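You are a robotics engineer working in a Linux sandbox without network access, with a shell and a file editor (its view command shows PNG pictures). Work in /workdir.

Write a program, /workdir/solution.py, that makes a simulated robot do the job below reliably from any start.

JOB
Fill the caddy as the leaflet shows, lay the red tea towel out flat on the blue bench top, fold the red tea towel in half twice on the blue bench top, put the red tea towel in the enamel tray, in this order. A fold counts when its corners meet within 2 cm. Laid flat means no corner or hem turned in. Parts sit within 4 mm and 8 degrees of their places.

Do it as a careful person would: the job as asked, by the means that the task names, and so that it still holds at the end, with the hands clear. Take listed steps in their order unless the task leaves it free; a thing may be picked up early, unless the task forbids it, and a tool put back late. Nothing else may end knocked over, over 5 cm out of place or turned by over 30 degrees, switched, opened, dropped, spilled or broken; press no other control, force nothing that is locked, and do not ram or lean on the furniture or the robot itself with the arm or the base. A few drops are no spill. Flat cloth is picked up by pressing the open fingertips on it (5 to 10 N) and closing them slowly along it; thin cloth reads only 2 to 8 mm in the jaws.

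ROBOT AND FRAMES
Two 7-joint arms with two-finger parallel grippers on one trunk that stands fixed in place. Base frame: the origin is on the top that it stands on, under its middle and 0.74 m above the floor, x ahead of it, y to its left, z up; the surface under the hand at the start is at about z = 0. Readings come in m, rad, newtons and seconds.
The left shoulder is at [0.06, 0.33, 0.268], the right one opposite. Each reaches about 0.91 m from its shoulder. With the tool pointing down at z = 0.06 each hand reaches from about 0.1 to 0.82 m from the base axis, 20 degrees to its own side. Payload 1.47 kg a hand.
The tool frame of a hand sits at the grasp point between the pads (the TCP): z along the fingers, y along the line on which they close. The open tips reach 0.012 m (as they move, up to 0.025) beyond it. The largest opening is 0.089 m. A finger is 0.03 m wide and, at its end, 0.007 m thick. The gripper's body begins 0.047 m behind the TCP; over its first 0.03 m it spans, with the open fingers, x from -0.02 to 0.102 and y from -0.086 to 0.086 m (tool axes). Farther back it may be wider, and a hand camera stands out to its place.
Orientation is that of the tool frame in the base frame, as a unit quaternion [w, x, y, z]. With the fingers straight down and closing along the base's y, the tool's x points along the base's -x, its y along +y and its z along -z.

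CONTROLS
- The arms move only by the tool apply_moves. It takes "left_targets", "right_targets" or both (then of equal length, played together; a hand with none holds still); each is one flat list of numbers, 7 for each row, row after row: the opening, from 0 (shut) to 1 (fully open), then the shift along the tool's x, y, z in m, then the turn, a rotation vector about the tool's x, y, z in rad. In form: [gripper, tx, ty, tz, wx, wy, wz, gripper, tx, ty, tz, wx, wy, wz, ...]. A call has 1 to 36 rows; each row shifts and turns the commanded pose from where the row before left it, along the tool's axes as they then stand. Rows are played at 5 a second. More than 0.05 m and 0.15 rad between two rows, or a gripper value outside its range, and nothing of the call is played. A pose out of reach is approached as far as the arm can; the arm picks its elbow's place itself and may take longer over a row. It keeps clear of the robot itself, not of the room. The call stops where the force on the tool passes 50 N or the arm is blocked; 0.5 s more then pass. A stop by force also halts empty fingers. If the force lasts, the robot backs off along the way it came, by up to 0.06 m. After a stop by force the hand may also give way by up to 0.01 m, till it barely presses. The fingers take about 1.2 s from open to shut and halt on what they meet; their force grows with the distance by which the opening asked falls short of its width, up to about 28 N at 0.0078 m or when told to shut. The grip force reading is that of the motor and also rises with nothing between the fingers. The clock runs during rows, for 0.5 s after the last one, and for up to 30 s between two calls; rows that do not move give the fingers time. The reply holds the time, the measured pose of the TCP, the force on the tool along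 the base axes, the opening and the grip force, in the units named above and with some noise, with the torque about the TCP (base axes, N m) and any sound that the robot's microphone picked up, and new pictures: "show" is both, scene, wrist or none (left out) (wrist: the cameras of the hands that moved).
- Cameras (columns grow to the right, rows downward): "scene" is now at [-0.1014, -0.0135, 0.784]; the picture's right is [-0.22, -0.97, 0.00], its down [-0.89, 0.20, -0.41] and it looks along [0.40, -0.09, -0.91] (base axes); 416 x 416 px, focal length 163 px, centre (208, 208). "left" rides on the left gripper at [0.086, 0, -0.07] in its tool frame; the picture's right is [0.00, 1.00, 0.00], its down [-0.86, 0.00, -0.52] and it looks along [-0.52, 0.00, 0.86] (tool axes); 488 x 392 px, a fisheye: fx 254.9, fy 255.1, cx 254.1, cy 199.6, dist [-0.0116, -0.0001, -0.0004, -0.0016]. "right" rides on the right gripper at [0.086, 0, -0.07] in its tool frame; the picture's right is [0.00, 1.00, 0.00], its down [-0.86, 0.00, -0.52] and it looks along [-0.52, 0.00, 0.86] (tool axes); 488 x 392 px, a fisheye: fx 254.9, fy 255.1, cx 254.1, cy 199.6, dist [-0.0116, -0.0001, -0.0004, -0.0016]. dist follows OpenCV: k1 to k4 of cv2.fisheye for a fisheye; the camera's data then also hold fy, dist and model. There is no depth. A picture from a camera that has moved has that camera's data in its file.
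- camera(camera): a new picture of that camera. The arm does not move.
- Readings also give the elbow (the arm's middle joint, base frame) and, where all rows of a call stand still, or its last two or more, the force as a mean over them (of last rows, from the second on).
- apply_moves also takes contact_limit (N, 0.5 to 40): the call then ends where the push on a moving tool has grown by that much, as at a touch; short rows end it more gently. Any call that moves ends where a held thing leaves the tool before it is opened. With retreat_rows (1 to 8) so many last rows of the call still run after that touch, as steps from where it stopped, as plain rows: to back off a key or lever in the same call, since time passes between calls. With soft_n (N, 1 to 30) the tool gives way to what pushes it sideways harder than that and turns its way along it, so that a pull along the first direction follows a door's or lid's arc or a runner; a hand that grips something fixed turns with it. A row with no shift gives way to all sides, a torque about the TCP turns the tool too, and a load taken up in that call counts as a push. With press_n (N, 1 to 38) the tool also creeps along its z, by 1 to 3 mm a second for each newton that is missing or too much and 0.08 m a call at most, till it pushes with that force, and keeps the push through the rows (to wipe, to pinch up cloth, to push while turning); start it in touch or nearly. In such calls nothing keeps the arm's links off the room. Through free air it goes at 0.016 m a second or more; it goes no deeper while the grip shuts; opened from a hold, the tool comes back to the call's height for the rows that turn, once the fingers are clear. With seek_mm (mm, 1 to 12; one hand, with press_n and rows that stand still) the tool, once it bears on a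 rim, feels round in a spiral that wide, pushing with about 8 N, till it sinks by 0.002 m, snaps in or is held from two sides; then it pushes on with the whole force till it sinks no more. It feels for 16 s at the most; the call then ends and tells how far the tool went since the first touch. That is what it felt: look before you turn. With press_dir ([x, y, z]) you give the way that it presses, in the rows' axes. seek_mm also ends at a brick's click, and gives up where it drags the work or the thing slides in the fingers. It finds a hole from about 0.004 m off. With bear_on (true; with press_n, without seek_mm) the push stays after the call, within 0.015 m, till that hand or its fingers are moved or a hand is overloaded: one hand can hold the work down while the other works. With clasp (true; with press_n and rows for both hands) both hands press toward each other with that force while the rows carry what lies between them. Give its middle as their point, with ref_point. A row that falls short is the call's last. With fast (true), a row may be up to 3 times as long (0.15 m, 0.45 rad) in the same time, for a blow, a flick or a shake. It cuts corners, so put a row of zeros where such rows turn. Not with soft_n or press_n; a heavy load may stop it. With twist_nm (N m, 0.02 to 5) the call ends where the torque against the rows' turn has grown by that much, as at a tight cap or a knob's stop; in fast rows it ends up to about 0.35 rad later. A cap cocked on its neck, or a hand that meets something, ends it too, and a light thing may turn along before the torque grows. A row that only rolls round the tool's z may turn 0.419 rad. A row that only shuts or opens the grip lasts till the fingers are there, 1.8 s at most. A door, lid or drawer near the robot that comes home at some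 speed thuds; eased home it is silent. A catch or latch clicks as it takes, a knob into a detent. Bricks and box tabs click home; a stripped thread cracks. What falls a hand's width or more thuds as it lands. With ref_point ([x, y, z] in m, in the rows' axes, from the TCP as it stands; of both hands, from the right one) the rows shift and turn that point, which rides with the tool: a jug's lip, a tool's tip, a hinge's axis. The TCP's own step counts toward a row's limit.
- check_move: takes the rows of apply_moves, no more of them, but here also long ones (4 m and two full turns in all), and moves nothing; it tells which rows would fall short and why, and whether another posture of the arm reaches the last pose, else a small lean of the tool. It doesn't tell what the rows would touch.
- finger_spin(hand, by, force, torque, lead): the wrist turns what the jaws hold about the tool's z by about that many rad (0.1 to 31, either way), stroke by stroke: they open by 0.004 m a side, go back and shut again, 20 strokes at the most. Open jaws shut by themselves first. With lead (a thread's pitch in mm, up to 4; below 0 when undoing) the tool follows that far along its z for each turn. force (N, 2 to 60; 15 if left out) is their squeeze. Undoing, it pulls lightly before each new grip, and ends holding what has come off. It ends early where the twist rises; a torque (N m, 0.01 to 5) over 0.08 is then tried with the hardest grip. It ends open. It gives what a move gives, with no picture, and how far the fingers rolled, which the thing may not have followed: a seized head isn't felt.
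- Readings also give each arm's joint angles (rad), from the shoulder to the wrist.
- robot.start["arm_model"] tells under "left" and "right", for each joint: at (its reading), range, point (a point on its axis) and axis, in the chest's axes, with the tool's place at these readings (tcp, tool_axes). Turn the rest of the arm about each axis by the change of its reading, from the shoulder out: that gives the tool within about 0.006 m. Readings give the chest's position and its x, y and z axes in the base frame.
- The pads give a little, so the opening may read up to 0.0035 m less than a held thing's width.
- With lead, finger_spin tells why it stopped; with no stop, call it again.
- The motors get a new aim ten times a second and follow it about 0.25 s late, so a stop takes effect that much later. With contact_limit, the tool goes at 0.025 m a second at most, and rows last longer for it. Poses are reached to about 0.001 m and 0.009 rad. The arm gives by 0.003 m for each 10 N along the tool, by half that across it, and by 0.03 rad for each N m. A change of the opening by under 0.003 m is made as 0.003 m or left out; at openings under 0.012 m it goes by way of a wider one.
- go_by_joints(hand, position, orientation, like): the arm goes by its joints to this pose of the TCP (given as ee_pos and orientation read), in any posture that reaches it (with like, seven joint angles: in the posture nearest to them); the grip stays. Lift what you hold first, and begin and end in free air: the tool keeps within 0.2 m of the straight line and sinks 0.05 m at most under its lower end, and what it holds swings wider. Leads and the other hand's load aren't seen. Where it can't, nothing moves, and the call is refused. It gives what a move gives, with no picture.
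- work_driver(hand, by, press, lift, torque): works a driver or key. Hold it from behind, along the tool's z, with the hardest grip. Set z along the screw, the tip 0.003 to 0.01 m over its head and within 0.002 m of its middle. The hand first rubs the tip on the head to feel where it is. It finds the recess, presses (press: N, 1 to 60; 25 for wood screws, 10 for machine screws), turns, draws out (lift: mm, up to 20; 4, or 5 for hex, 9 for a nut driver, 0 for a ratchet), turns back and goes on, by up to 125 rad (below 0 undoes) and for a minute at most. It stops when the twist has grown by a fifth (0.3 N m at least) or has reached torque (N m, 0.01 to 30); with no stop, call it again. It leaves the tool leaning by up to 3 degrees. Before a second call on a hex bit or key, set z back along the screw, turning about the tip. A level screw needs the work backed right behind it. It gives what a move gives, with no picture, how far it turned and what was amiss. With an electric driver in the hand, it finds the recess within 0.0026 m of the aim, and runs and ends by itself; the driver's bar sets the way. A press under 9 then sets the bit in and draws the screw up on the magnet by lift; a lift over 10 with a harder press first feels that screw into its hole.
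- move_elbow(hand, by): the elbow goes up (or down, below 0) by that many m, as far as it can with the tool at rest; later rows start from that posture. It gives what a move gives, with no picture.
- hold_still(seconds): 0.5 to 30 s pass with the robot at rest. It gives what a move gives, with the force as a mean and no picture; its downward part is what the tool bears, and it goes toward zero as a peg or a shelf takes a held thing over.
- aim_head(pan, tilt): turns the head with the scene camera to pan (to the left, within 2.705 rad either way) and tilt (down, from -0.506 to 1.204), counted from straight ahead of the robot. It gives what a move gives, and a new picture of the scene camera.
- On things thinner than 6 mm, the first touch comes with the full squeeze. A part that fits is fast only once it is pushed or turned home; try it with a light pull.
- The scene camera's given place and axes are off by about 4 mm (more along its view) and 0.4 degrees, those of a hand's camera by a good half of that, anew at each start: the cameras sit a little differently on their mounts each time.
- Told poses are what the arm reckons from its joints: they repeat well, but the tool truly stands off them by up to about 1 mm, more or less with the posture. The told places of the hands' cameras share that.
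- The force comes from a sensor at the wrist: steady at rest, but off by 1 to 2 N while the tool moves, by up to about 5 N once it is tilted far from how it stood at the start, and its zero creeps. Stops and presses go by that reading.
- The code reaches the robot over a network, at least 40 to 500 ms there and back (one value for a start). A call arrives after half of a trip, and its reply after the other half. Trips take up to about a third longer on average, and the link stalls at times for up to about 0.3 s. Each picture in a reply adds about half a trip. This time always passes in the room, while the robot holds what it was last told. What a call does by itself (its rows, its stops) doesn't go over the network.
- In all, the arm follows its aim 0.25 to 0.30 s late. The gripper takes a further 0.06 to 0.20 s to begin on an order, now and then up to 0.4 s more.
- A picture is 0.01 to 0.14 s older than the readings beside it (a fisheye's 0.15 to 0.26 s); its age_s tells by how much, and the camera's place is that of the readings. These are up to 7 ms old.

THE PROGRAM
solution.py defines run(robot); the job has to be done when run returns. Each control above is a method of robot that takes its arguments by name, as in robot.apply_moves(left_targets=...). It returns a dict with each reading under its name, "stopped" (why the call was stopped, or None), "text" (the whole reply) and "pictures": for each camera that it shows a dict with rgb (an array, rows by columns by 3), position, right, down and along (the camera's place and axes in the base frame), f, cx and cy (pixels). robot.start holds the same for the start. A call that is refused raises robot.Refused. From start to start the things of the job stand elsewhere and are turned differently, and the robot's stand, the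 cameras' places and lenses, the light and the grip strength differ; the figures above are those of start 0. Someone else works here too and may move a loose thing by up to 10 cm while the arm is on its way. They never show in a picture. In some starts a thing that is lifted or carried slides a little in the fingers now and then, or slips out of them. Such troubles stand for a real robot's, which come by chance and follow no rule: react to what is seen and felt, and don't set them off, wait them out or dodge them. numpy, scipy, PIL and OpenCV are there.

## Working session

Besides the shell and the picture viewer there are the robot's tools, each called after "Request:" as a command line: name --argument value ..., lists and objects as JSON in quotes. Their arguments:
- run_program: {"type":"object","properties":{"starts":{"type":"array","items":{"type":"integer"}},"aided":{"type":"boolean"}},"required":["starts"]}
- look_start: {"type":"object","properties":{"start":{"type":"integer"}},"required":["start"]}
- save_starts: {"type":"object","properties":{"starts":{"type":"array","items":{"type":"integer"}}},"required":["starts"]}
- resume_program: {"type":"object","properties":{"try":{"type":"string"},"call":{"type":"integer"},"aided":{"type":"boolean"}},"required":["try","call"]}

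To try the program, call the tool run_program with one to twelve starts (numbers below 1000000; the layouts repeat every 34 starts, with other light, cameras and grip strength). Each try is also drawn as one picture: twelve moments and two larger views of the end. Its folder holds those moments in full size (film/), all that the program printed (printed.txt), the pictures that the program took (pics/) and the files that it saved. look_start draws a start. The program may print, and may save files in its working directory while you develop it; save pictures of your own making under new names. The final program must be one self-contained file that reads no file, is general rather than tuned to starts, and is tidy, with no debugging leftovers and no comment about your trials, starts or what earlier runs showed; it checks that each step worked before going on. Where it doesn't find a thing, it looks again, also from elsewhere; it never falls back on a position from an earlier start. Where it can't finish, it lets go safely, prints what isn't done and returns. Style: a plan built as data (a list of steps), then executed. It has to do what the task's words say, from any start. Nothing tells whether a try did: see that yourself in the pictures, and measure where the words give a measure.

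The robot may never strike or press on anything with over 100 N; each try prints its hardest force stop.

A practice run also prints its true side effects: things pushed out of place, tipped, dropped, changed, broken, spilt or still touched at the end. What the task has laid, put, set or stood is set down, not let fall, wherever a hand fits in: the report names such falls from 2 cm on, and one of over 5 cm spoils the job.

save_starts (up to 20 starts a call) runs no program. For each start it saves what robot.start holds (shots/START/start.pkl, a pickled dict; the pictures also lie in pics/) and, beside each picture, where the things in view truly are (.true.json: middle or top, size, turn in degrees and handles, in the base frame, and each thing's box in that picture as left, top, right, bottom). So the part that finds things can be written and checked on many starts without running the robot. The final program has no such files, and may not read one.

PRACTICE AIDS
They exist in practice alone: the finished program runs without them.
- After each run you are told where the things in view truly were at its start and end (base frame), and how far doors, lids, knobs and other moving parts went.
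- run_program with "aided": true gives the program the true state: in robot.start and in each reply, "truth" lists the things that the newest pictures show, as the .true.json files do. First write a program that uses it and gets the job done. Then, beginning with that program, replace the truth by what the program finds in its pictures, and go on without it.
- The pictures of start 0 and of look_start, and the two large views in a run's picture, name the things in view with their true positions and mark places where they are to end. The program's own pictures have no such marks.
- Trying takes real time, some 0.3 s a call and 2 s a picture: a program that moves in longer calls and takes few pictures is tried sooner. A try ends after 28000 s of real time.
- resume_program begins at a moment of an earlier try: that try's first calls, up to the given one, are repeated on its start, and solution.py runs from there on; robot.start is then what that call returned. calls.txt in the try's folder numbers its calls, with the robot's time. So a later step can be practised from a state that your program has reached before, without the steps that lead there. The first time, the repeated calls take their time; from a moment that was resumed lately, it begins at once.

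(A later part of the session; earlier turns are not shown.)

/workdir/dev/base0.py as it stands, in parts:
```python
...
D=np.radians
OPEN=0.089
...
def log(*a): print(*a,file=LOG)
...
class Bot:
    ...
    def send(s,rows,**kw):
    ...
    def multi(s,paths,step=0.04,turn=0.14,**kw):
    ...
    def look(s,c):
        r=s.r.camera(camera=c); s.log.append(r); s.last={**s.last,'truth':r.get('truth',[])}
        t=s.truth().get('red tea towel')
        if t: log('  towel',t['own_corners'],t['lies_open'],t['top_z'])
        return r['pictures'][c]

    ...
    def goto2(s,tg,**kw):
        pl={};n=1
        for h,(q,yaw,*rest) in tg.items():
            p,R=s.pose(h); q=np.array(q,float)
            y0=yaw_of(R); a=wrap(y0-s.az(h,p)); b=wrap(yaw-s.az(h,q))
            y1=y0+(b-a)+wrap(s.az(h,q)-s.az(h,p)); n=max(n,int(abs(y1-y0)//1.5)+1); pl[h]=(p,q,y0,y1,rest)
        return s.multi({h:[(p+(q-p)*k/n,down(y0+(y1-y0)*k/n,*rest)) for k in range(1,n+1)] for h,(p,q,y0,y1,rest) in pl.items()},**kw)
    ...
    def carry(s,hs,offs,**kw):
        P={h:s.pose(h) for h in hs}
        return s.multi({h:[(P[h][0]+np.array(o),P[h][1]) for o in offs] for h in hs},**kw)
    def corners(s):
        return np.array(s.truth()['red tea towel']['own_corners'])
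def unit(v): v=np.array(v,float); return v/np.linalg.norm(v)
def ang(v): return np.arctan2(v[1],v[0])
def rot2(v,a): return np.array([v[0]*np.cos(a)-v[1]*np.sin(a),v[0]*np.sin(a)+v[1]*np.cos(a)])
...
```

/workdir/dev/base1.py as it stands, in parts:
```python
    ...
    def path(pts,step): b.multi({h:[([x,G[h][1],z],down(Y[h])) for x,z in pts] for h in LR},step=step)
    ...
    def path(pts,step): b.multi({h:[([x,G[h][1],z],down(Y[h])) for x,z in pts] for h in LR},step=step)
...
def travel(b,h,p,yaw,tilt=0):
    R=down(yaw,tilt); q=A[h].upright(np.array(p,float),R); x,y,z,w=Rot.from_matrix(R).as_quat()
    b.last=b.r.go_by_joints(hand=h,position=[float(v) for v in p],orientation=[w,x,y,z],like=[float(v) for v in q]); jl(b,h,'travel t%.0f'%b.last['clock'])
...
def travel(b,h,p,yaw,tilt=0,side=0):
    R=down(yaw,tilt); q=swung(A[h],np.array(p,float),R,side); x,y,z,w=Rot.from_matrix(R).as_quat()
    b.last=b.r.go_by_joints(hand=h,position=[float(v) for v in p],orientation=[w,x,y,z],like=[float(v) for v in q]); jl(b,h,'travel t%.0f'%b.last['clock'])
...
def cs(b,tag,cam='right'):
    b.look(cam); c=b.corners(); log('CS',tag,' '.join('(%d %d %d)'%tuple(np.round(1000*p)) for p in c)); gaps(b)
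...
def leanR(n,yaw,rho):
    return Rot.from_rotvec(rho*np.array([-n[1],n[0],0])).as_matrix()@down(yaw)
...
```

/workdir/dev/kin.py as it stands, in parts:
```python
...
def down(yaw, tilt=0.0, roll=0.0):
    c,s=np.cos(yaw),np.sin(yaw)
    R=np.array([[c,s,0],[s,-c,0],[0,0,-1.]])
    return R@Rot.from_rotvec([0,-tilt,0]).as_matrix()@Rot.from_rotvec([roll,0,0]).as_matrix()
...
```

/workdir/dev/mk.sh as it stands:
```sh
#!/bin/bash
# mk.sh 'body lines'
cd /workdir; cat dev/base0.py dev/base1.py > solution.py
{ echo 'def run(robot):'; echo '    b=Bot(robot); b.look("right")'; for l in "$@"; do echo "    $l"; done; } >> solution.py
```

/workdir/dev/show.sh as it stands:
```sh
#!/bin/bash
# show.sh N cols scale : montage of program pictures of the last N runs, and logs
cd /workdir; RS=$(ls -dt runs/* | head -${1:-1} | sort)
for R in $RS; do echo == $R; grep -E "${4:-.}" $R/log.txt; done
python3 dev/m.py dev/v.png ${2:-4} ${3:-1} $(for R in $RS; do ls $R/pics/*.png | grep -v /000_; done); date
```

```bash
cd /workdir; sed -n '1,51p;296,326p;429,439p;553,558p;600,601p;631,645p;715,755p' dev/base1.py
```

```text
def slide(b,tg,f=4,step=0.012):
    """tg: hand->(list of xy, list of yaw)"""
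    for h in tg: b.grip[h]=0
    b.goto2({h:([*P[0],0.08],Y[0]) for h,(P,Y) in tg.items()})
    b.goto2({h:([*P[0],0.032],Y[0]) for h,(P,Y) in tg.items()},step=0.025)
    rows={h:[[0]*7]*5 for h in tg}
    n=int(max(np.linalg.norm(P[1]-P[0]) for P,Y in tg.values())/step)+1
    for h,(P,Y) in tg.items():
        for k in range(n):
            R=down(Y[0]+(Y[1]-Y[0])*k/n)
            rows[h]=rows[h]+[[0,*(R.T@np.array([*(P[1]-P[0]),0])/n),0,0,-(Y[1]-Y[0])/n]]
    b.send(rows,press_n=f)
    b.carry(list(tg),[[0,0,0.1]])
def frame(c):
    u=rot2(unit(c[1]-c[3]),-np.arctan2(0.31,0.45)); v=rot2(u,np.pi/2)
    return (c[1]+c[3])/2,u,v
def pin(b,h,p,yaw,f=8):
    b.grip[h]=0
    b.goto2({h:([*p,0.09],yaw)}); b.goto2({h:([*p,0.032],yaw)},step=0.025)
    b.send({h:[[0]*7]*5},press_n=f,bear_on=True)
def overview(b,m):
    b.goto2({'left':([0.4,0.12,0.2],D(-30))})
    b.goto2({'right':([m[0]+0.02,m[1],0.22],D(0),D(-20))})
    b.look('right')
def flatten(b,M):
    c=b.corners()[:,:2]; m,u,v=frame(c)
    U=np.array([0,1.]);V=np.array([-1.,0]); da=ang(U)-ang(u)
    loc={'left':(0.11,0.105),'right':(-0.165,-0.105)}
    slide(b,{h:([m+a*u+e*v,M+a*U+e*V],[D(-20),D(-20)+da]) for h,(a,e) in loc.items()},step=0.006)
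    b.look('right')
    c=b.corners()[:,:2]; m,u,v=frame(c)
    f2=m-0.225*u+0.155*v; n=unit(f2-c[2])
    pin(b,'left',c[2]-0.16*n,D(-25))
    slide(b,{'right':([c[2]+0.015*n,f2-0.025*n],[ang(n)+np.pi/2]*2)})
    b.look('right')
    b.carry(['left'],[[0,0,0.08]])
    c=b.corners()[:,:2]
    f0=m+0.225*u-0.155*v; n=unit(f0-c[0])
    pin(b,'right',c[0]-0.17*n,D(-20))
    slide(b,{'left':([c[0]+0.015*n,f0-0.03*n],[ang(n)-np.pi/2]*2)})
    b.carry(['right'],[[0,0,0.08]])
    overview(b,M)
def square(b,M):
    U=np.array([0,1.]);V=np.array([-1.,0])
    S=np.array([[1,-1],[1,1],[-1,1],[-1,-1]])
    tgt=np.array([M+0.225*s[0]*U+0.155*s[1]*V for s in S]); ins=np.array([-0.03*(s[0]*U+s[1]*V) for s in S])
    for i,j in[(1,3),(0,2)]:
        c=b.corners()[:,:2]
        slide(b,{h:([c[k]+ins[k],tgt[k]+ins[k]],[D(-25)]*2) for h,k in(('left',i),('right',j))},step=0.006)
        b.look('right')
    overview(b,M)
def jl(b,h,tag=''):
    e=np.array(b.last[h+'_elbow']); p=b.pose(h)[0]; a=b.az(h,p); r=e[:2]-SH[h]
    log('J',tag,h,np.round(p,2),'j',np.round(np.degrees(b.last[h+'_joint angles'])).astype(int),'elb',np.round(e,2),'side %.2f'%(r@[-np.sin(a),np.cos(a)]))

MODEL={'arm_model': {'left': {'at': [0.65345, 0.30875, 0.14556, 1.65597, -0.04555, 1.18141, -2.33001], 'range': [[-3.05433, 3.05433], [-2.02458, 2.05949], [-3.05433, 3.05433], [-0.05236, 3.15905], [-3.05433, 3.05433], [-1.65806, 3.10669], [-3.05433, 3.05433]], 'point': [[0.06, 0.33, 0.0], [0.06, 0.33, 0.0], [0.1307, 0.2759, 0.2792], [0.1654, 0.2397, 0.2634], [0.4066, -0.0085, 0.2047], [0.4066, -0.0085, 0.2047], [0.4588, -0.0636, 0.1076]], 'axis': [[0.0, 0.0, -1.0], [0.6079, 0.794, 0.0], [-0.2413, 0.1847, -0.9527], [0.7112, 0.7016, -0.0441], [-0.6374, 0.67, 0.3805], [0.724, 0.6898, -0.0019], [0.0021, 0.0006, 1.0]], 'slides': [False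, False, False, False, False, False, False], 'tcp': [0.4585, -0.0637, -0.0422], 'tool_axes': [[-1.0, -0.0021, 0.0021], [-0.0021, 1.0, -0.0005], [-0.0021, -0.0006, -1.0]]}, 'right': {'at': [-1.53048, -0.25988, -0.01623, 1.9436, -0.00593, 1.45944, 1.59715], 'range': [[-3.05433, 3.05433], [-2.02458, 2.05949], [-3.05433, 3.05433], [-0.05236, 3.15905], [-3.05433, 3.05433], [-1.65806, 3.10669], [-3.05433, 3.05433]], 'point': [[0.06, -0.33, 0.0], [0.06, -0.33, 0.0], [0.057, -0.2547, 0.2832], [0.0582, -0.3055, 0.2967], [0.0666, -0.6544, 0.3351], [0.0666, -0.6544, 0.3351], [0.0684, -0.7303, 0.238]], 'axis': [[0.0, 0.0, 1.0], [0.9992, 0.0403, 0.0], [-0.0104, 0.2568, 0.9664], [0.9997, 0.0247, 0.0042], [0.025, -0.9933, -0.1126], [0.9997, 0.0254, -0.0018], [-0.0019, 0.0014, -1.0]], 'slides': [False, False, False, False, False, False, False], 'tcp': [0.0681, -0.73, 0.0882], 'tool_axes': [[-1.0, 0.001, 0.0019], [0.001, 1.0, 0.0014], [-0.0019, 0.0014, -1.0]]}}, 'chest position': [0.0, 0.0, 0.268]}
class Arm:
    def __init__(s,start,h):
        m=start['arm_model'][h]; o=np.array(start['chest position'])
        s.q0=np.array(m['at']); s.ax=np.array(m['axis']); s.ax/=np.linalg.norm(s.ax,axis=1)[:,None]; s.pt=np.array(m['point'])+o
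        s.tcp=np.array(m['tcp'])+o; s.R=np.array(m['tool_axes']).T; s.lim=np.array(m['range']); s.h=h
    def fk(s,q):
        T=Rot.from_rotvec(s.ax*(q-s.q0)[:,None]).as_matrix(); R=np.eye(3); t=np.zeros(3); P=[];A=[]
        for k in range(7):
            P.append(R@s.pt[k]+t); A.append(R@s.ax[k])
            t=t+R@(s.pt[k]-T[k]@s.pt[k]); R=R@T[k]
        return R@s.tcp+t,R@s.R,np.array(P),np.array(A)
    def step(s,q,p,R,fix3=False):
        for i in range(30):
            p0,R0,P,A=s.fk(q); e=np.r_[p-p0,Rot.from_matrix(R@R0.T).as_rotvec()]
            if np.abs(e).max()<3e-4: return q
            J=np.vstack([np.cross(A,p0-P).T,A.T])
            if fix3: J[:,2]=0
            d=J.T@np.linalg.solve(J@J.T+1e-4*np.eye(6),e); q=q+d*min(1,0.3/np.abs(d).max())
        return None
    def upright(s,p,R):
        az=np.arctan2(p[1]-s.pt[0,1],p[0]-s.pt[0,0]); sg=1 if s.h=='right' else -1
        yaw=np.arctan2(R[0,1],-R[1,1]); rel=(yaw-az+np.pi)%(2*np.pi)-np.pi
        return s.step(np.array([sg*az,0.1,0,2.0,0,1.1,-sg*rel]),p,R,True)

A={h:Arm(MODEL,h) for h in LR}
def travel(b,h,p,yaw,tilt=0):
def swung(arm,p,R,side):
    q=arm.upright(p,R); az=np.arctan2(p[1]-arm.pt[0,1],p[0]-arm.pt[0,0]); n=np.array([-np.sin(az),np.cos(az),0])
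    for i in range(60):
        p0,R0,P,Ax=arm.fk(q); e=np.r_[p-p0,Rot.from_matrix(R@R0.T).as_rotvec(),np.clip(side-(P[3]-P[1])@n,-0.02,0.02)]
        if np.abs(e).max()<3e-4: break
        J=np.vstack([np.cross(Ax,p0-P).T,Ax.T,np.r_[np.cross(Ax[:3],P[3]-P[:3])@n,0,0,0,0]])
        d=J.T@np.linalg.solve(J@J.T+1e-4*np.eye(7),e); q=q+d*min(1,0.2/np.abs(d).max())
    return q
def travel(b,h,p,yaw,tilt=0,side=0):
    R=down(yaw,tilt); q=swung(A[h],np.array(p,float),R,side); x,y,z,w=Rot.from_matrix(R).as_quat()
    b.last=b.r.go_by_joints(hand=h,position=[float(v) for v in p],orientation=[w,x,y,z],like=[float(v) for v in q]); jl(b,h,'travel t%.0f'%b.last['clock'])
def turn(b,p,q,y0,y1,f=6,w=0.085):
    h='right'; b.grip[h]=w/OPEN
    b.goto2({h:([*p,0.06],y0)}); b.goto2({h:([*p,0.025],y0)},step=0.02)
    n=int(max(abs(y1-y0)/0.07,np.linalg.norm(q-p)/0.008))+1; rows=[[w/OPEN]+[0]*6]*6
    for k in range(n): rows=rows+[[w/OPEN,*(down(y0+(y1-y0)*k/n).T@np.array([*(q-p),0])/n),0,0,-(y1-y0)/n]]
    b.send({h:rows},press_n=f); b.carry([h],[[0,0,0.12]]); b.look(h); gaps(b)
def cs(b,tag,cam='right'):
    b.look(cam); c=b.corners(); log('CS',tag,' '.join('(%d %d %d)'%tuple(np.round(1000*p)) for p in c)); gaps(b)
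def leanR(n,yaw,rho):
    return Rot.from_rotvec(rho*np.array([-n[1],n[0],0])).as_matrix()@down(yaw)
def push(b,tg,w,f,rho=D(6),z=0.034,dw=0.004,stop=0):
    """tg: hand->(anchor xy, direction to the edge, yaw); outer finger lower by rho"""
    for h in tg: b.grip[h]=w/OPEN
    b.goto2({h:([*(p+n*w/2),z+0.02],y) for h,(p,n,y) in tg.items()})
    P={}
    for h,(p,n,y) in tg.items():
        R=leanR(n,y,rho); P[h]=[(np.array([*(p+n*w/2),z-0.024])-0.024*R[:,2],R)]
    b.multi(P,step=0.02)
    k=int(np.ceil((w-0.016)/dw)); ws=[w]*5+list(np.linspace(w,0.016,k+1)[1:])+[0,0,0]; rows={}
    for h,(p,n,y) in tg.items():
        R=b.pose(h)[1]; b.grip[h]=0
        rows[h]=[[x/OPEN,*(R.T@np.array([*(n*(max(x,0.003)-max(px,0.003))/2),0])),0,0,0] for px,x in zip([w]+ws,ws)]
    return b.send(rows,press_n=f)
def pat(b,tg,f=6,back=0.022,n0=4):
    """tg: hand->(xy to press, outward, yaw)"""
    for h in tg: b.grip[h]=0
    b.goto2({h:([*(p-n*back),0.075],y) for h,(p,n,y) in tg.items()})
    b.goto2({h:([*(p-n*back),0.042],y) for h,(p,n,y) in tg.items()},step=0.02)
    b.goto2({h:([*p,0.031],y) for h,(p,n,y) in tg.items()},step=0.01)
    b.send({h:[[0]*7]*n0 for h in tg},press_n=f); b.carry(list(tg),[[0,0,0.04]])
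def unhand(b,tg,wo=0.035,rise=0.25):
    rows={}
    for h,(q,n,y) in tg.items():
        R=b.pose(h)[1]; b.grip[h]=wo/OPEN; ws=[0,*np.linspace(0.013,wo,4),wo]
        rows[h]=[[x/OPEN,*(R.T@np.array([*(n*(x-px)/4),(x-px)*rise])),0,0,0] for px,x in zip([0]+ws,ws)]
    b.send(rows)
def over2(b,T=0.033,f=8,rho=5,rho1=25,g=0.015,hold=0.033,peak=0.8,w=0.045,zend=0.016):
    h='right'; b.carry(LR,[[0,0,0.07]]); travel(b,'left',[0.35,0.15,0.15],D(-30))
    c=b.corners()[:,:2]; k1=c[0]; k2=c[3]; n=unit(k2-k1); e=rot2(n,np.pi/2); a=ang(e)
    tg={h:(k2-g*e-T*n,n,a)}
    travel(b,h,[*tg[h][0],0.13],a)
    push(b,tg,w,f,D(rho),z=0.034); b.carry([h],[[0,0.01,0.012]])
    log('STAT',b.last[h+'_gripper_width'],b.last[h+'_finger_force']); cs(b,'up'); rel4(b,'R',h,2,3)
    tg={h:(k1-g*e,-n,a)}
    arc(b,tg,0.21,D(rho),D(rho1),hold,peak=peak,zend=zend); cs(b,'landed')
    unhand(b,tg); cs(b,'open'); b.carry([h],[[0,0.005,0.06]]); b.goto2({h:([0.5,-0.2,0.17],a)}); cs(b,'end')
def arc(b,tg,zp,rho0,rho1,hold,zend=0.012,step=0.02,tail=0.012):
    P={h:[] for h in tg}
    for h,(q,n,y) in tg.items():
        p,R=b.pose(h); t0=p+0.026*R[:,2]; t1=np.array([*(q-n*hold),zend]); U=np.linalg.norm((t1-t0)[:2])
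        for s,z in ((0.5*zp/U,0.5*zp+0.005),(zp/U,zp),(max(zp/U+0.02,1-(tail+(zp-zend)*1.2)/U),zp),(1-(tail+0.6*(zp-zend))/U,(zp+zend)/2),(1-tail/U,zend),(1,zend)):
            t=t0+(t1-t0)*s; t[2]=z
            R=leanR(n,y,-rho0+(rho1+rho0)*s); P[h].append((t-0.026*R[:,2],R))
    b.multi(P,step=step,turn=0.1)
def over1(b,T=0.033,f=8,rho=1.5,rho1=10,ins=0.015,hold=0.033,zp=0.10):
    c=b.corners()[:,:2]; e=unit(c[0]-c[3]); n=rot2(e,-np.pi/2); a=ang(e)
    tg={'left':(c[0]-ins*e-T*n,n,a+np.pi),'right':(c[3]+ins*e-T*n,n,a)}
    for h in LR: travel(b,h,[*tg[h][0],0.12],tg[h][2])
    push(b,tg,0.045,f,D(rho),z=0.032); b.carry(LR,[[-0.01,0,0.012]])
    log('STAT',[b.last[h+'_gripper_width'] for h in tg],[b.last[h+'_finger_force'] for h in tg]); b.look('left'); cs(b,'up'); rel4(b,'L','left',0,0); rel4(b,'R','right',3,3)
    tg={'left':(c[1]-ins*e,-n,a+np.pi),'right':(c[2]+ins*e,-n,a)}
    arc(b,tg,zp,D(rho),D(rho1),hold); b.look('left'); cs(b,'landed')
    unhand(b,tg,wo=0.06,rise=0); b.carry(LR,[[-0.005,0,0.05]]); b.look('left'); cs(b,'open')
    pat(b,{h:(q-n*0.01,n,y) for h,(q,n,y) in tg.items()}); b.look('left'); cs(b,'pat')
```

```bash
cd /workdir; cat dev/kin.py dev/rect.py dev/m.py; cat dev/tab.txt | head -40
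```

```text
import numpy as np, pickle
from scipy.spatial.transform import Rotation as Rot
D=np.radians
def down(yaw, tilt=0.0, roll=0.0):
    c,s=np.cos(yaw),np.sin(yaw)
    R=np.array([[c,s,0],[s,-c,0],[0,0,-1.]])
    return R@Rot.from_rotvec([0,-tilt,0]).as_matrix()@Rot.from_rotvec([roll,0,0]).as_matrix()
class Arm:
    def __init__(s,start,h):
        m=start['arm_model'][h]; o=np.array(start['chest position'])
        s.q0=np.array(m['at']); s.ax=np.array(m['axis']); s.ax/=np.linalg.norm(s.ax,axis=1)[:,None]; s.pt=np.array(m['point'])+o
        s.tcp=np.array(m['tcp'])+o; s.R=np.array(m['tool_axes']).T; s.lim=np.array(m['range']); s.h=h
    def fk(s,q):
        T=Rot.from_rotvec(s.ax*(q-s.q0)[:,None]).as_matrix(); R=np.eye(3); t=np.zeros(3); P=[];A=[]
        for k in range(7):
            P.append(R@s.pt[k]+t); A.append(R@s.ax[k])
            t=t+R@(s.pt[k]-T[k]@s.pt[k]); R=R@T[k]
        return R@s.tcp+t,R@s.R,np.array(P),np.array(A)
    def step(s,q,p,R,fix3=False):
        for i in range(30):
            p0,R0,P,A=s.fk(q); e=np.r_[p-p0,Rot.from_matrix(R@R0.T).as_rotvec()]
            if np.abs(e).max()<3e-4: return q
            J=np.vstack([np.cross(A,p0-P).T,A.T])
            if fix3: J[:,2]=0
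            d=J.T@np.linalg.solve(J@J.T+1e-4*np.eye(6),e); q=q+d*min(1,0.3/np.abs(d).max())
        return None
    def upright(s,p,R):
        az=np.arctan2(p[1]-s.pt[0,1],p[0]-s.pt[0,0]); sg=1 if s.h=='right' else -1
        yaw=np.arctan2(R[0,1],-R[1,1]); rel=(yaw-az+np.pi)%(2*np.pi)-np.pi
        return s.step(np.array([sg*az,0.1,0,2.0,0,1.1,-sg*rel]),p,R,True)
def segdist(a,b,c,d):
    t=np.linspace(0,1,12)[:,None]; X=a+(b-a)*t; u=d-c; k=np.clip((X-c)@u/(u@u+1e-12),0,1)[:,None]
    return np.linalg.norm(X-c-k*u,axis=1).min()
def caps(arm,q):
    p,R,P,A=arm.fk(q); T=lambda x,y,z:p+R@[x,y,z]
    return {'upper':(P[1],P[3],0.06),'fore':(P[3],P[5],0.055),'wrist':(P[5],P[6]+A[6]*0,0.05),'flange':(T(0,0,-0.27),T(0,0,-0.11),0.052),
     'grip':(T(0,-0.045,-0.07),T(0,0.045,-0.07),0.035),'cam':(T(0.03,0,-0.12),T(0.086,0,-0.08),0.028),'base':(P[0]-[0,0,0.268],P[0],0.065)}
def clear(A,qs):
    a=caps(A['left'],qs['left']); b=caps(A['right'],qs['right'])
    return min((segdist(x[0],x[1],y[0],y[1])-x[2]-y[2],i,j) for i,x in a.items() for j,y in b.items())
def sim(A,paths,verbose=True):
    """paths: hand->list of (p,R)"""
    qs={h:A[h].upright(np.array(paths[h][0][0],float),paths[h][0][1]) for h in paths}
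    for k in range(len(next(iter(paths.values())))):
        worst=(9,); eb=9
        n=1 if k==0 else 12
        for i in range(1,n+1):
            for h in paths:
                (p0,R0),(p1,R1)=paths[h][max(k-1,0)],paths[h][k]; t=i/n
                q=None if qs[h] is None else A[h].step(qs[h],np.array(p0)*(1-t)+np.array(p1)*t,R0@Rot.from_rotvec(t*Rot.from_matrix(R0.T@R1).as_rotvec()).as_matrix())
                if q is None: print('  OUT OF REACH',h,k,t); return
                qs[h]=q; eb=min(eb,A[h].fk(q)[2][3,0])
            if len(paths)==2: worst=min(worst,clear(A,qs))
        print(k,' | '.join('%s %s'%(np.round(paths[h][k][0],2),np.round(np.degrees(qs[h])).astype(int)) for h in paths),'elbx %.2f'%eb,'clr %.3f'%worst[0],worst[1:])
start=pickle.load(open('/workdir/shots/29/start.pkl','rb')); A={h:Arm(start,h) for h in('left','right')}
if __name__=='__main__':
    q=np.radians([-30,-16,33,135,10,58,-4]); a=A['right']; p=np.array([0.45,-0.3,0.2]); print(a.fk(q)[0],a.fk(q)[2][3])
    y0=0
    for y in (60,120,160,60,0,-60,-120,-160):
        for t in np.linspace(y0,y,12): q=a.step(q,p,down(D(t)))
        y0=y; print(y,np.round(np.degrees(q)))
    print(np.degrees(a.upright(p,down(D(60)))),np.degrees(A['left'].upright(np.array([.45,-.1,.2]),down(D(90)))))
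import numpy as np, cv2, json, sys
def load(f):
    j=json.load(open(f.replace('.png','.json'))); j['rgb']=cv2.imread(f)[:,:,::-1].copy(); return j
def project(pic,P):
    d=np.asarray(P,float)-pic['position']
    x,y,z=d@np.array(pic['right']),d@np.array(pic['down']),d@np.array(pic['along'])
    if pic.get('model')=='fisheye' or len(pic.get('dist',[]))==4:
        r=np.hypot(x,y)+1e-12; t=np.arctan2(r,z); k=pic['dist']
        s=t*(1+k[0]*t**2+k[1]*t**4+k[2]*t**6+k[3]*t**8)/r
    else: s=1/z
    return np.stack([pic['cx']+pic['f']*x*s,pic['cy']+pic.get('fy',pic['f'])*y*s],-1)
def ortho(pic,x0,x1,y0,y1,z=0,res=0.001):
    X,Y=np.meshgrid(np.arange(x1,x0,-res),np.arange(y1,y0,-res),indexing='ij')
    uv=project(pic,np.stack([X,Y,np.full_like(X,z)],-1)).astype(np.float32)
    return cv2.remap(pic['rgb'],uv[...,0],uv[...,1],cv2.INTER_CUBIC)
if __name__=='__main__':
    x0,x1,y0,y1,z,res=map(float,sys.argv[1:7]); cols=int(sys.argv[7]); ims=[]
    for f in sys.argv[8:]:
        im=ortho(load(f),x0,x1,y0,y1,z,res)[:,:,::-1].copy()
        for x in np.arange(np.ceil(x0/.05)*.05,x1,.05):
            r=int((x1-x)/res); cv2.line(im,(0,r),(12,r),(0,255,255)); cv2.putText(im,'%.2f'%x,(14,r+4),0,0.35,(0,255,255))
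        for y in np.arange(np.ceil(y0/.05)*.05,y1,.05):
            c=int((y1-y)/res); cv2.line(im,(c,im.shape[0]-12),(c,im.shape[0]),(0,255,255)); cv2.putText(im,'%.2f'%y,(c-15,im.shape[0]-14),0,0.35,(0,255,255))
        cv2.putText(im,f.split('/')[-3]+'/'+f.split('/')[-1],(60,12),0,0.4,(0,255,255)); ims.append(im)
    while len(ims)%cols: ims.append(ims[0]*0)
    cv2.imwrite('/workdir/dev/v.png',np.vstack([np.hstack(ims[i:i+cols]) for i in range(0,len(ims),cols)]))
import sys,cv2,numpy as np,glob
# usage: m.py out cols scale files...
out,cols,sc=sys.argv[1],int(sys.argv[2]),float(sys.argv[3]); fs=sys.argv[4:]
ims=[]
for f in fs:
    im=cv2.imread(f); im=cv2.resize(im,None,fx=sc,fy=sc,interpolation=cv2.INTER_CUBIC if sc>1 else cv2.INTER_AREA)
    cv2.putText(im,'/'.join(f.split('/')[1:]).replace('pics/','').replace('.png',''),(3,14),0,0.45,(0,255,255),1); ims.append(im)
H=max(i.shape[0] for i in ims);W=max(i.shape[1] for i in ims)
ims=[cv2.copyMakeBorder(i,0,H-i.shape[0],0,W-i.shape[1],0) for i in ims]
while len(ims)%cols: ims.append(ims[0]*0)
cv2.imwrite(out,np.vstack([np.hstack(ims[i:i+cols]) for i in range(0,len(ims),cols)]))
--- 0 L [0.4617, -0.0354, 0.2508] R [0.0683, -0.7304, 0.2948] [-0.225, 1.15] [-0.0, 0.0, 0.268]
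   sauce caddy [0.497, -0.673, 0.017] [0.188, 0.12, 0.034] 100.0
   tomato sauce bottle [0.262, -0.492, 0.065] [0.042, 0.042, 0.13] 70.0
   mustard bottle [0.37, -0.644, 0.065] [0.042, 0.042, 0.13] 105.0
   relish bottle [0.398, -0.833, 0.065] [0.042, 0.042, 0.13] -137.0
   salt pot [0.256, -0.585, 0.035] [0.032, 0.032, 0.07] 15.0
   pepper pot [0.348, -0.561, 0.035] [0.032, 0.032, 0.07] -8.0
   herb pot [0.273, -0.718, 0.035] [0.032, 0.032, 0.07] 79.0
   red tea towel [0.312, -0.293, 0.003] own [[0.385, -0.255, 0.002], [0.136, -0.082, 0.004], [0.298, -0.318, 0.002], [0.483, -0.504, 0.004]] 0.025 0.72
   blue bench top [0.24, -0.3, 0.0] [1.38, 0.7] 90.0
   towel tray [0.395, 0.045, 0.004] [0.217, 0.292] 90.0
   leaflet [0.045, -0.658, 0.133] [0.42, 0.193, 0.265] 81.0
   enamel tray [0.395, 0.045, 0.015] [0.225, 0.3, 0.03] 90.0
--- 1 L [0.4627, -0.0047, 0.2821] R [0.0688, -0.7301, 0.2913] [-0.166, 1.201] [-0.0, -0.0001, 0.268]
   sauce caddy [0.516, -0.576, 0.017] [0.188, 0.12, 0.034] 94.0
   tomato sauce bottle [0.208, -0.483, 0.065] [0.042, 0.042, 0.13] 100.0
   mustard bottle [0.343, -0.675, 0.065] [0.042, 0.042, 0.13] 5.0
   relish bottle [0.303, -0.774, 0.065] [0.042, 0.042, 0.13] 31.0
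   salt pot [0.482, -0.786, 0.035] [0.032, 0.032, 0.07] 90.0
   pepper pot [0.314, -0.477, 0.035] [0.032, 0.032, 0.07] -26.0
   herb pot [0.197, -0.575, 0.035] [0.032, 0.032, 0.07] -124.0
   red tea towel [0.416, -0.248, 0.003] own [[0.489, -0.208, 0.002], [0.234, -0.043, 0.004], [0.405, -0.273, 0.002], [0.593, -0.454, 0.004]] 0.025 0.72
   blue bench top [0.24, -0.25, 0.0] [1.38, 0.7] 90.0
   towel tray [0.395, 0.095, 0.004] [0.217, 0.292] 90.0
   leaflet [0.037, -0.64, 0.133] [0.42, 0.193, 0.265] 94.0
   enamel tray [0.395, 0.095, 0.015] [0.225, 0.3, 0.03] 90.0
--- 2 L [0.3895, -0.0407, 0.3231] R [0.0685, -0.7305, 0.259] [-0.26, 1.182] [-0.0002, -0.0001, 0.2681]
   sauce caddy [0.481, -0.634, 0.017] [0.188, 0.12, 0.034] 99.0
   tomato sauce bottle [0.223, -0.537, 0.065] [0.042, 0.042, 0.13] 164.0
   mustard bottle [0.32, -0.835, 0.065] [0.042, 0.042, 0.13] 127.0
   relish bottle [0.25, -0.711, 0.065] [0.042, 0.042, 0.13] 68.0
   salt pot [0.521, -0.788, 0.035] [0.032, 0.032, 0.07] -81.0
   pepper pot [0.414, -0.846, 0.035] [0.032, 0.032, 0.07] 29.0
   herb pot [0.307, -0.634, 0.035] [0.032, 0.032, 0.07] -90.0
   red tea towel [0.318, -0.291, 0.003] own [[0.39, -0.25, 0.002], [0.133, -0.088, 0.004], [0.307, -0.316, 0.002], [0.498, -0.494, 0.004]] 0.025 0.72
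   blue bench top [0.24, -0.3, 0.0] [1.38, 0.7] 90.0
   towel tray [0.395, 0.045, 0.004] [0.217, 0.292] 90.0
   leaflet [0.069, -0.622, 0.133] [0.42, 0.193, 0.265] 87.0
   enamel tray [0.395, 0.045, 0.015] [0.225, 0.3, 0.03] 90.0
--- 3 L [0.3876, -0.0549, 0.2846] R [0.0681, -0.7305, 0.3518] [-0.258, 1.206] [-0.0001, -0.0, 0.2681]
```

```bash
cd /workdir; cat >> dev/base1.py <<'EOF'
def glide(b,h,path,f=6,w=0.085,step=0.008,turn=0.06):
    """path: list of (xy,yaw)"""
    b.grip[h]=w/OPEN; p,y0=path[0]
    b.goto2({h:([*p,0.06],y0)}); b.goto2({h:([*p,0.025],y0)},step=0.02)
    rows=[[w/OPEN]+[0]*6]*5
    for (p,y0),(q,y1) in zip(path,path[1:]):
        p=np.array(p);q=np.array(q)
        n=int(max(abs(y1-y0)/turn,np.linalg.norm(q-p)/step))+1
        for k in range(n): rows=rows+[[w/OPEN,*(down(y0+(y1-y0)*k/n).T@np.array([*(q-p),0])/n),0,0,-(y1-y0)/n]]
    b.send({h:rows},press_n=f); b.carry([h],[[0,0,0.12]])
EOF
dev/mk.sh 'cs(b,"start"); b.carry(LR,[[0,0,0.1]]); travel(b,"left",[0.35,0.15,0.15],D(-30))' \
'travel(b,"right",[0.285,-0.305,0.13],D(-30))' \
'glide(b,"right",[((0.285,-0.305),D(-0)),((0.285,-0.315),D(20)),((0.30,-0.30),D(45)),((0.35,-0.23),D(70)),((0.39,-0.165),D(90))])' \
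'cs(b,"turned"); b.look("scene")'
```

```text
(no output)
```

Request:
resume_program --try "runs/047_start29" --call 64 --aided true

```text
start 29: the program ran to its end; ended at 117 s after 12 calls; force stops 0; side effects: none; picture: runs/048_start29/film.png
truly, at the start (base frame, m): sauce caddy middle [0.47, -0.767, 0.017], turned 97.0 degrees; tomato sauce bottle middle [0.312, -0.599, 0.065], turned 175.0 degrees; mustard bottle middle [0.34, -0.731, 0.065], turned 67.0 degrees; relish bottle middle [0.268, -0.766, 0.065], turned -162.0 degrees; salt pot middle [0.19, -0.567, 0.035], turned 131.0 degrees; pepper pot middle [0.412, -0.597, 0.035], turned -53.0 degrees; herb pot middle [0.237, -0.688, 0.035], turned -180.0 degrees; red tea towel middle [0.381, -0.293, 0.003], its own corners [[0.452, -0.25, 0.002], [0.188, -0.098, 0.004], [0.37, -0.319, 0.002], [0.569, -0.489, 0.004]], 72% lying open; blue bench top top [0.24, -0.3, 0.0], turned 90.0 degrees; towel tray top [0.395, 0.045, 0.004], turned 90.0 degrees; enamel tray middle [0.395, 0.045, 0.015], turned 90.0 degrees; leaflet middle [0.049, -0.667, 0.133], turned 92.0 degrees
truly, at the end (base frame, m): sauce caddy middle [0.47, -0.767, 0.017], turned 97.0 degrees; tomato sauce bottle middle [0.312, -0.599, 0.065], turned 175.0 degrees; mustard bottle middle [0.34, -0.731, 0.065], turned 67.0 degrees; salt pot middle [0.19, -0.567, 0.035], turned 131.0 degrees; pepper pot middle [0.412, -0.597, 0.035], turned -53.0 degrees; red tea towel middle [0.376, -0.185, 0.005], its own corners [[0.162, -0.227, 0.001], [0.163, -0.207, 0.001], [0.454, -0.332, 0.001], [0.464, -0.325, 0.012]], 45% lying open; blue bench top top [0.24, -0.3, 0.0], turned 90.0 degrees; towel tray top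 [0.395, 0.045, 0.004], turned 90.0 degrees; enamel tray middle [0.395, 0.045, 0.015], turned 90.0 degrees
```

```bash
cd /workdir; dev/show.sh 1 3 1 'STAT|CS|GAPS|>>|REL'
```

```text
== runs/048_start29
CS start (204 -82 1) (223 -80 1) (206 -531 1) (215 -533 13)
GAPS 01 19 32 15 03 451 12 451 02 449 13 453
CS turned (162 -227 1) (163 -207 1) (454 -332 1) (464 -325 12)
GAPS 01 20 32 16 03 318 12 317 02 310 13 323
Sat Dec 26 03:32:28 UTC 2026
```

View /workdir/dev/v.png

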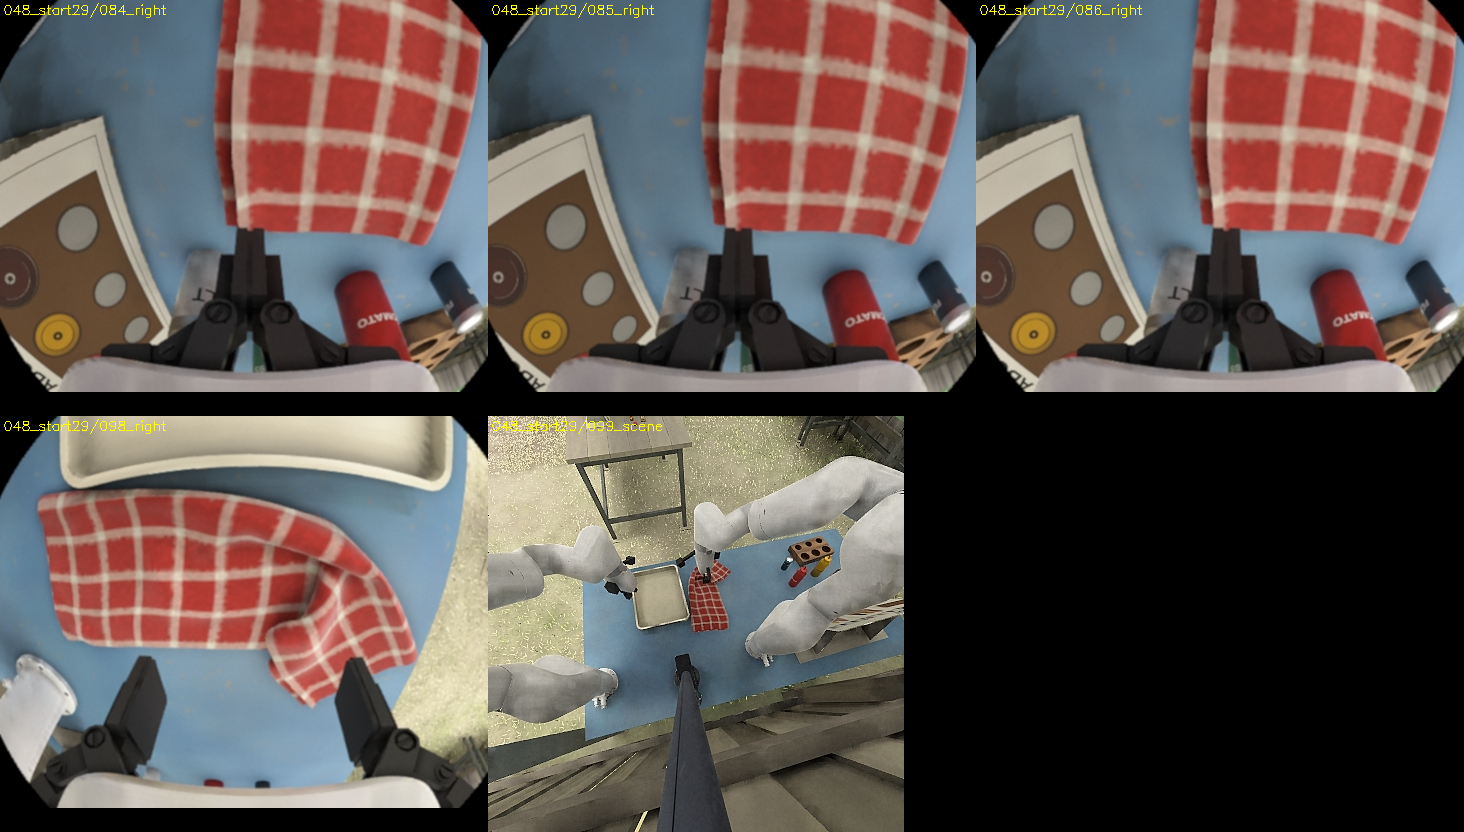

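```bash
cd /workdir; cat >> dev/base1.py <<'EOF'
def glide2(b,loc,path,f=5,w=0.085,step=0.008,turn=0.06):
    """loc: hand->(local xy, local yaw); path: list of (centre, angle)"""
    at=lambda h,C,a:(np.array(C)+rot2(loc[h][0],a),loc[h][1]+a)
    for h in loc:
        b.grip[h]=w/OPEN; p,y=at(h,*path[0]); travel(b,h,[*p,0.12],y)
    b.goto2({h:([*at(h,*path[0])[0],0.05],at(h,*path[0])[1]) for h in loc})
    b.goto2({h:([*at(h,*path[0])[0],0.022 if w>0.06 else 0.032],at(h,*path[0])[1]) for h in loc},step=0.02)
    rows={h:[[w/OPEN]+[0]*6]*5 for h in loc}
    for (C0,a0),(C1,a1) in zip(path,path[1:]):
        C0=np.array(C0);C1=np.array(C1)
        n=int(max(np.linalg.norm(at(h,C1,a1)[0]-at(h,C0,a0)[0]) for h in loc)/step)+1
        for k in range(n):
            for h in loc:
                p,y=at(h,C0+(C1-C0)*k/n,a0+(a1-a0)*k/n); q,y1=at(h,C0+(C1-C0)*(k+1)/n,a0+(a1-a0)*(k+1)/n)
                rows[h]=rows[h]+[[w/OPEN,*(down(y).T@np.array([*(q-p),0])),0,0,-(y1-y)]]
    b.send(rows,press_n=f); b.carry(list(loc),[[0,0,0.12]])
EOF
dev/mk.sh 'cs(b,"start"); b.carry(LR,[[0,0,0.1]])' \
'glide2(b,{"left":((0,0.15),D(-90)),"right":((0,-0.15),D(90))},[((0.285,-0.305),D(-0)),((0.285,-0.315),D(20)),((0.30,-0.30),D(45)),((0.35,-0.23),D(70)),((0.385,-0.175),D(90))],step=0.011)' \
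'cs(b,"turned"); b.look("left"); b.look("scene")'
```

```text
(no output)
```

Request:
resume_program --try "runs/047_start29" --call 64 --aided true

```text
start 29: the program ran to its end; ended at 114 s after 13 calls; force stops 0; side effects: none; picture: runs/049_start29/film.png
truly, at the start (base frame, m): sauce caddy middle [0.47, -0.767, 0.017], turned 97.0 degrees; tomato sauce bottle middle [0.312, -0.599, 0.065], turned 175.0 degrees; mustard bottle middle [0.34, -0.731, 0.065], turned 67.0 degrees; relish bottle middle [0.268, -0.766, 0.065], turned -162.0 degrees; salt pot middle [0.19, -0.567, 0.035], turned 131.0 degrees; pepper pot middle [0.412, -0.597, 0.035], turned -53.0 degrees; herb pot middle [0.237, -0.688, 0.035], turned -180.0 degrees; red tea towel middle [0.381, -0.293, 0.003], its own corners [[0.452, -0.25, 0.002], [0.188, -0.098, 0.004], [0.37, -0.319, 0.002], [0.569, -0.489, 0.004]], 72% lying open; blue bench top top [0.24, -0.3, 0.0], turned 90.0 degrees; towel tray top [0.395, 0.045, 0.004], turned 90.0 degrees; enamel tray middle [0.395, 0.045, 0.015], turned 90.0 degrees; leaflet middle [0.049, -0.667, 0.133], turned 92.0 degrees
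truly, at the end (base frame, m): sauce caddy middle [0.47, -0.767, 0.017], turned 97.0 degrees; relish bottle middle [0.268, -0.766, 0.065], turned -162.0 degrees; salt pot middle [0.19, -0.567, 0.035], turned 131.0 degrees; pepper pot middle [0.412, -0.597, 0.035], turned -53.0 degrees; red tea towel middle [0.391, -0.178, 0.002], its own corners [[0.159, -0.257, 0.001], [0.158, -0.238, 0.001], [0.611, -0.258, 0.0], [0.612, -0.247, 0.014]], 51% lying open; blue bench top top [0.24, -0.3, 0.0], turned 90.0 degrees; towel tray top [0.395, 0.045, 0.004], turned 90.0 degrees; enamel tray middle [0.395, 0.045, 0.015], turned 90.0 degrees
```

```bash
cd /workdir; cat > dev/show.sh <<'EOF'
#!/bin/bash
# show.sh N cols scale pattern lastK : montage of the last K program pictures of the last N runs, and logs
cd /workdir; RS=$(ls -dt runs/* | head -${1:-1} | sort)
for R in $RS; do echo == $R; grep -E "${4:-.}" $R/log.txt; done
python3 dev/m.py dev/v.png ${2:-4} ${3:-1} $(for R in $RS; do ls $R/pics/*.png | grep -v /000_ | tail -${5:-12}; done); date
EOF
dev/show.sh 1 3 1 'STAT|CS|GAPS|>>|REL|travel' 3; tail -15 $(ls -dt runs/* | head -1)/calls.txt | cut -c1-100
```

```text
== runs/049_start29
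CS start (204 -82 1) (223 -80 1) (206 -531 1) (215 -533 13)
GAPS 01 19 32 15 03 451 12 451 02 449 13 453
J travel t100 left [ 0.29 -0.15  0.12] j [ 63  19   2 111  -1  50 -24] elb [0.12 0.2  0.53] side 0.00
J travel t101 right [ 0.29 -0.45  0.12] j [ -28  -35   -1  167   -1   48 -118] elb [-0.05 -0.27  0.54] side -0.00
CS turned (159 -257 1) (158 -238 1) (611 -258 0) (612 -247 14)
GAPS 01 19 32 18 03 453 12 453 02 452 13 454
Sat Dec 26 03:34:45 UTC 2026
63 97.0 s camera
64 97.1 s camera
65 97.2 s camera
66 97.3 s camera
67 98.7 s apply_moves
68 99.8 s go_by_joints
69 100.9 s go_by_joints
70 102.1 s apply_moves
71 103.0 s apply_moves
72 110.8 s apply_moves
73 112.8 s apply_moves
74 114.0 s apply_moves
75 114.1 s camera
76 114.2 s camera
77 114.2 s camera
```

View /workdir/dev/v.png

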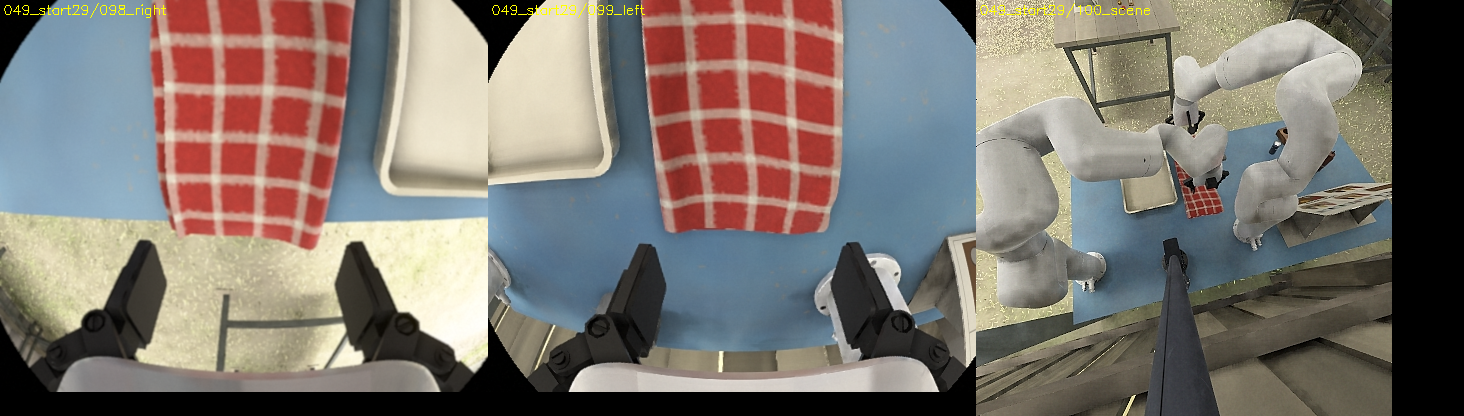

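```bash
cd /workdir; cat >> dev/base1.py <<'EOF'
def tipL(w): return 0.026-0.013*(w/0.089)**2.5
def rows_of(P):
    out=[]
    for (p,R,_),(q,Q,w) in zip(P,P[1:]):
        out.append([w/OPEN,*(R.T@(q-p)),*Rot.from_matrix(R.T@Q).as_rotvec()])
    return out
def anchored(a,z,n,yaw,rho,w):
    R=leanR(n,yaw,rho); m=R[:,1]*np.sign(R[:2,1]@n)
    return np.array([*a,z])+m*max(w,0.004)/2-R[:,2]*tipL(w),R,w
def scoop(b,tg,seq,f=5,pics=False):
    """tg: hand->(anchor,n,yaw); seq: list of (rho deg,w)"""
    r0,w0=seq[0]
    for h in tg: b.grip[h]=w0/OPEN
    b.multi({h:[anchored(a,z,n,y,D(r0),w0)[:2] for z in(0.03,0.008)] for h,(a,n,y) in tg.items()},step=0.02)
    S=[seq[0]]*5+list(seq)
    parts=[S] if not pics else [S[:6]]+[S[i:i+2] for i in range(5,len(S)-1)]
    for Sq in parts:
        b.send({h:rows_of([anchored(a,0,n,y,D(r),w) for r,w in Sq]) for h,(a,n,y) in tg.items()},press_n=f)
        if pics: b.look(list(tg)[0])
    for h in tg: b.grip[h]=0
def fold2(b,edge=0.59,seq=((20,.045),(20,.036),(20,.028),(18,.023),(12,.02),(6,.017),(0,.014),(0,0),(0,0),(0,0)),ins=0.005,side=0.06,pics=False,yaw=D(90)):
    h='right'; c=b.corners()[:,:2]; far=(c[2]+c[3])/2; near=(c[0]+c[1])/2; n=unit(far-near); e=rot2(n,np.pi/2)
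    g=far+side*e; a=g-n*(g[0]-edge+ins)/n[0]; T=(g-a)@n; log('STAT T',T)
    y=ang(n)+yaw
    travel(b,'left',[0.3,0.15,0.15],D(-30)); travel(b,h,[*a,0.12],y)
    scoop(b,{h:(a,n,y)},seq,pics=pics)
    b.carry([h],[[0.005,0,0.015]]); log('STAT',b.last[h+'_gripper_width'],b.last[h+'_finger_force']); cs(b,'up')
    return n,e,y,T
EOF
dev/mk.sh 'fold2(b,pics=True)'
```

```text
(no output)
```

Request:
resume_program --try "runs/049_start29" --call 77 --aided true

```text
start 29: the program ran to its end; ended at 135 s after 26 calls; force stops 0; side effects: red towel is still touched; picture: runs/050_start29/film.png
truly, at the start (base frame, m): sauce caddy middle [0.47, -0.767, 0.017], turned 97.0 degrees; tomato sauce bottle middle [0.312, -0.599, 0.065], turned 175.0 degrees; mustard bottle middle [0.34, -0.731, 0.065], turned 67.0 degrees; relish bottle middle [0.268, -0.766, 0.065], turned -162.0 degrees; salt pot middle [0.19, -0.567, 0.035], turned 131.0 degrees; pepper pot middle [0.412, -0.597, 0.035], turned -53.0 degrees; herb pot middle [0.237, -0.688, 0.035], turned -180.0 degrees; red tea towel middle [0.381, -0.293, 0.003], its own corners [[0.452, -0.25, 0.002], [0.188, -0.098, 0.004], [0.37, -0.319, 0.002], [0.569, -0.489, 0.004]], 72% lying open; blue bench top top [0.24, -0.3, 0.0], turned 90.0 degrees; towel tray top [0.395, 0.045, 0.004], turned 90.0 degrees; enamel tray middle [0.395, 0.045, 0.015], turned 90.0 degrees; leaflet middle [0.049, -0.667, 0.133], turned 92.0 degrees
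truly, at the end (base frame, m): sauce caddy middle [0.47, -0.767, 0.017], turned 97.0 degrees; mustard bottle middle [0.34, -0.731, 0.065], turned 67.0 degrees; relish bottle middle [0.268, -0.766, 0.065], turned -162.0 degrees; salt pot middle [0.19, -0.567, 0.035], turned 131.0 degrees; herb pot middle [0.237, -0.688, 0.035], turned -180.0 degrees; red tea towel middle [0.39, -0.178, 0.005], its own corners [[0.159, -0.257, 0.001], [0.158, -0.238, 0.001], [0.607, -0.25, 0.03], [0.594, -0.241, 0.045]], 50% lying open; blue bench top top [0.24, -0.3, 0.0], turned 90.0 degrees; towel tray top [0.395, 0.045, 0.004], turned 90.0 degrees; enamel tray middle [0.395, 0.045, 0.015], turned 90.0 degrees
```

```bash
cd /workdir; dev/show.sh 1 4 0.8 'STAT|CS|GAPS|>>|REL|travel| at ' 11
```

```text
== runs/050_start29
STAT T 0.027163865814422455
J travel t116 left [0.3  0.15 0.15] j [ 36 -28   1 157   0  51   7] elb [-0.01  0.38  0.55] side -0.00
J travel t119 right [ 0.59 -0.19  0.12] j [ 12  21   3 108  -1  51 -74] elb [ 0.21 -0.3   0.52] side -0.00
  right at [0.6146, -0.1924, 0.023] F [0.2, -0.1, 0.8] w 0.0451 0.1 t 120.9 elb [ 0.31 -0.28  0.42]
  right at [0.6118, -0.1932, 0.0158] F [0.4, -0.8, 5.4] w 0.0455 0.9 t 122.5 elb [ 0.31 -0.28  0.42]
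  right at [0.6074, -0.1931, 0.0181] F [-0.3, -0.6, 6.4] w 0.0359 1.2 t 123.9 elb [ 0.31 -0.28  0.42]
  right at [0.6039, -0.1927, 0.02] F [-0.9, -0.3, 5.6] w 0.0289 1.4 t 125.3 elb [ 0.31 -0.28  0.43]
  right at [0.601, -0.1925, 0.0219] F [-1.1, -0.1, 4.9] w 0.0233 1.8 t 126.7 elb [ 0.3  -0.28  0.44]
  right at [0.5972, -0.192, 0.0243] F [-1.6, 0.1, 6.9] w 0.0185 2.1 t 128.1 elb [ 0.28 -0.28  0.46]
  right at [0.5934, -0.192, 0.0258] F [-1.4, 0.0, 5.8] w 0.017 2.0 t 129.5 elb [ 0.27 -0.28  0.48]
  right at [0.5899, -0.1918, 0.0273] F [-0.4, 0.1, 4.7] w 0.0152 4.1 t 130.9 elb [ 0.25 -0.28  0.49]
  right at [0.5855, -0.1924, 0.0272] F [1.2, -0.1, 4.4] w 0.0137 25.1 t 132.3 elb [ 0.25 -0.28  0.5 ]
  right at [0.5855, -0.1924, 0.0272] F [1.3, -0.1, 4.5] w 0.0137 25.7 t 133.2 elb [ 0.25 -0.28  0.5 ]
  right at [0.5855, -0.1924, 0.0272] F [1.3, -0.2, 4.5] w 0.0137 25.3 t 134.1 elb [ 0.25 -0.28  0.5 ]
  right at [0.5877, -0.1922, 0.0388] F [-0.2, 0.0, -0.2] w 0.0137 25.8 t 134.9 elb [ 0.24 -0.28  0.5 ]
STAT 0.0137 25.8
CS up (159 -257 1) (158 -238 1) (607 -250 29) (594 -241 45)
GAPS 01 19 32 22 03 438 12 450 02 449 13 438
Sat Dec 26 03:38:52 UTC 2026
```

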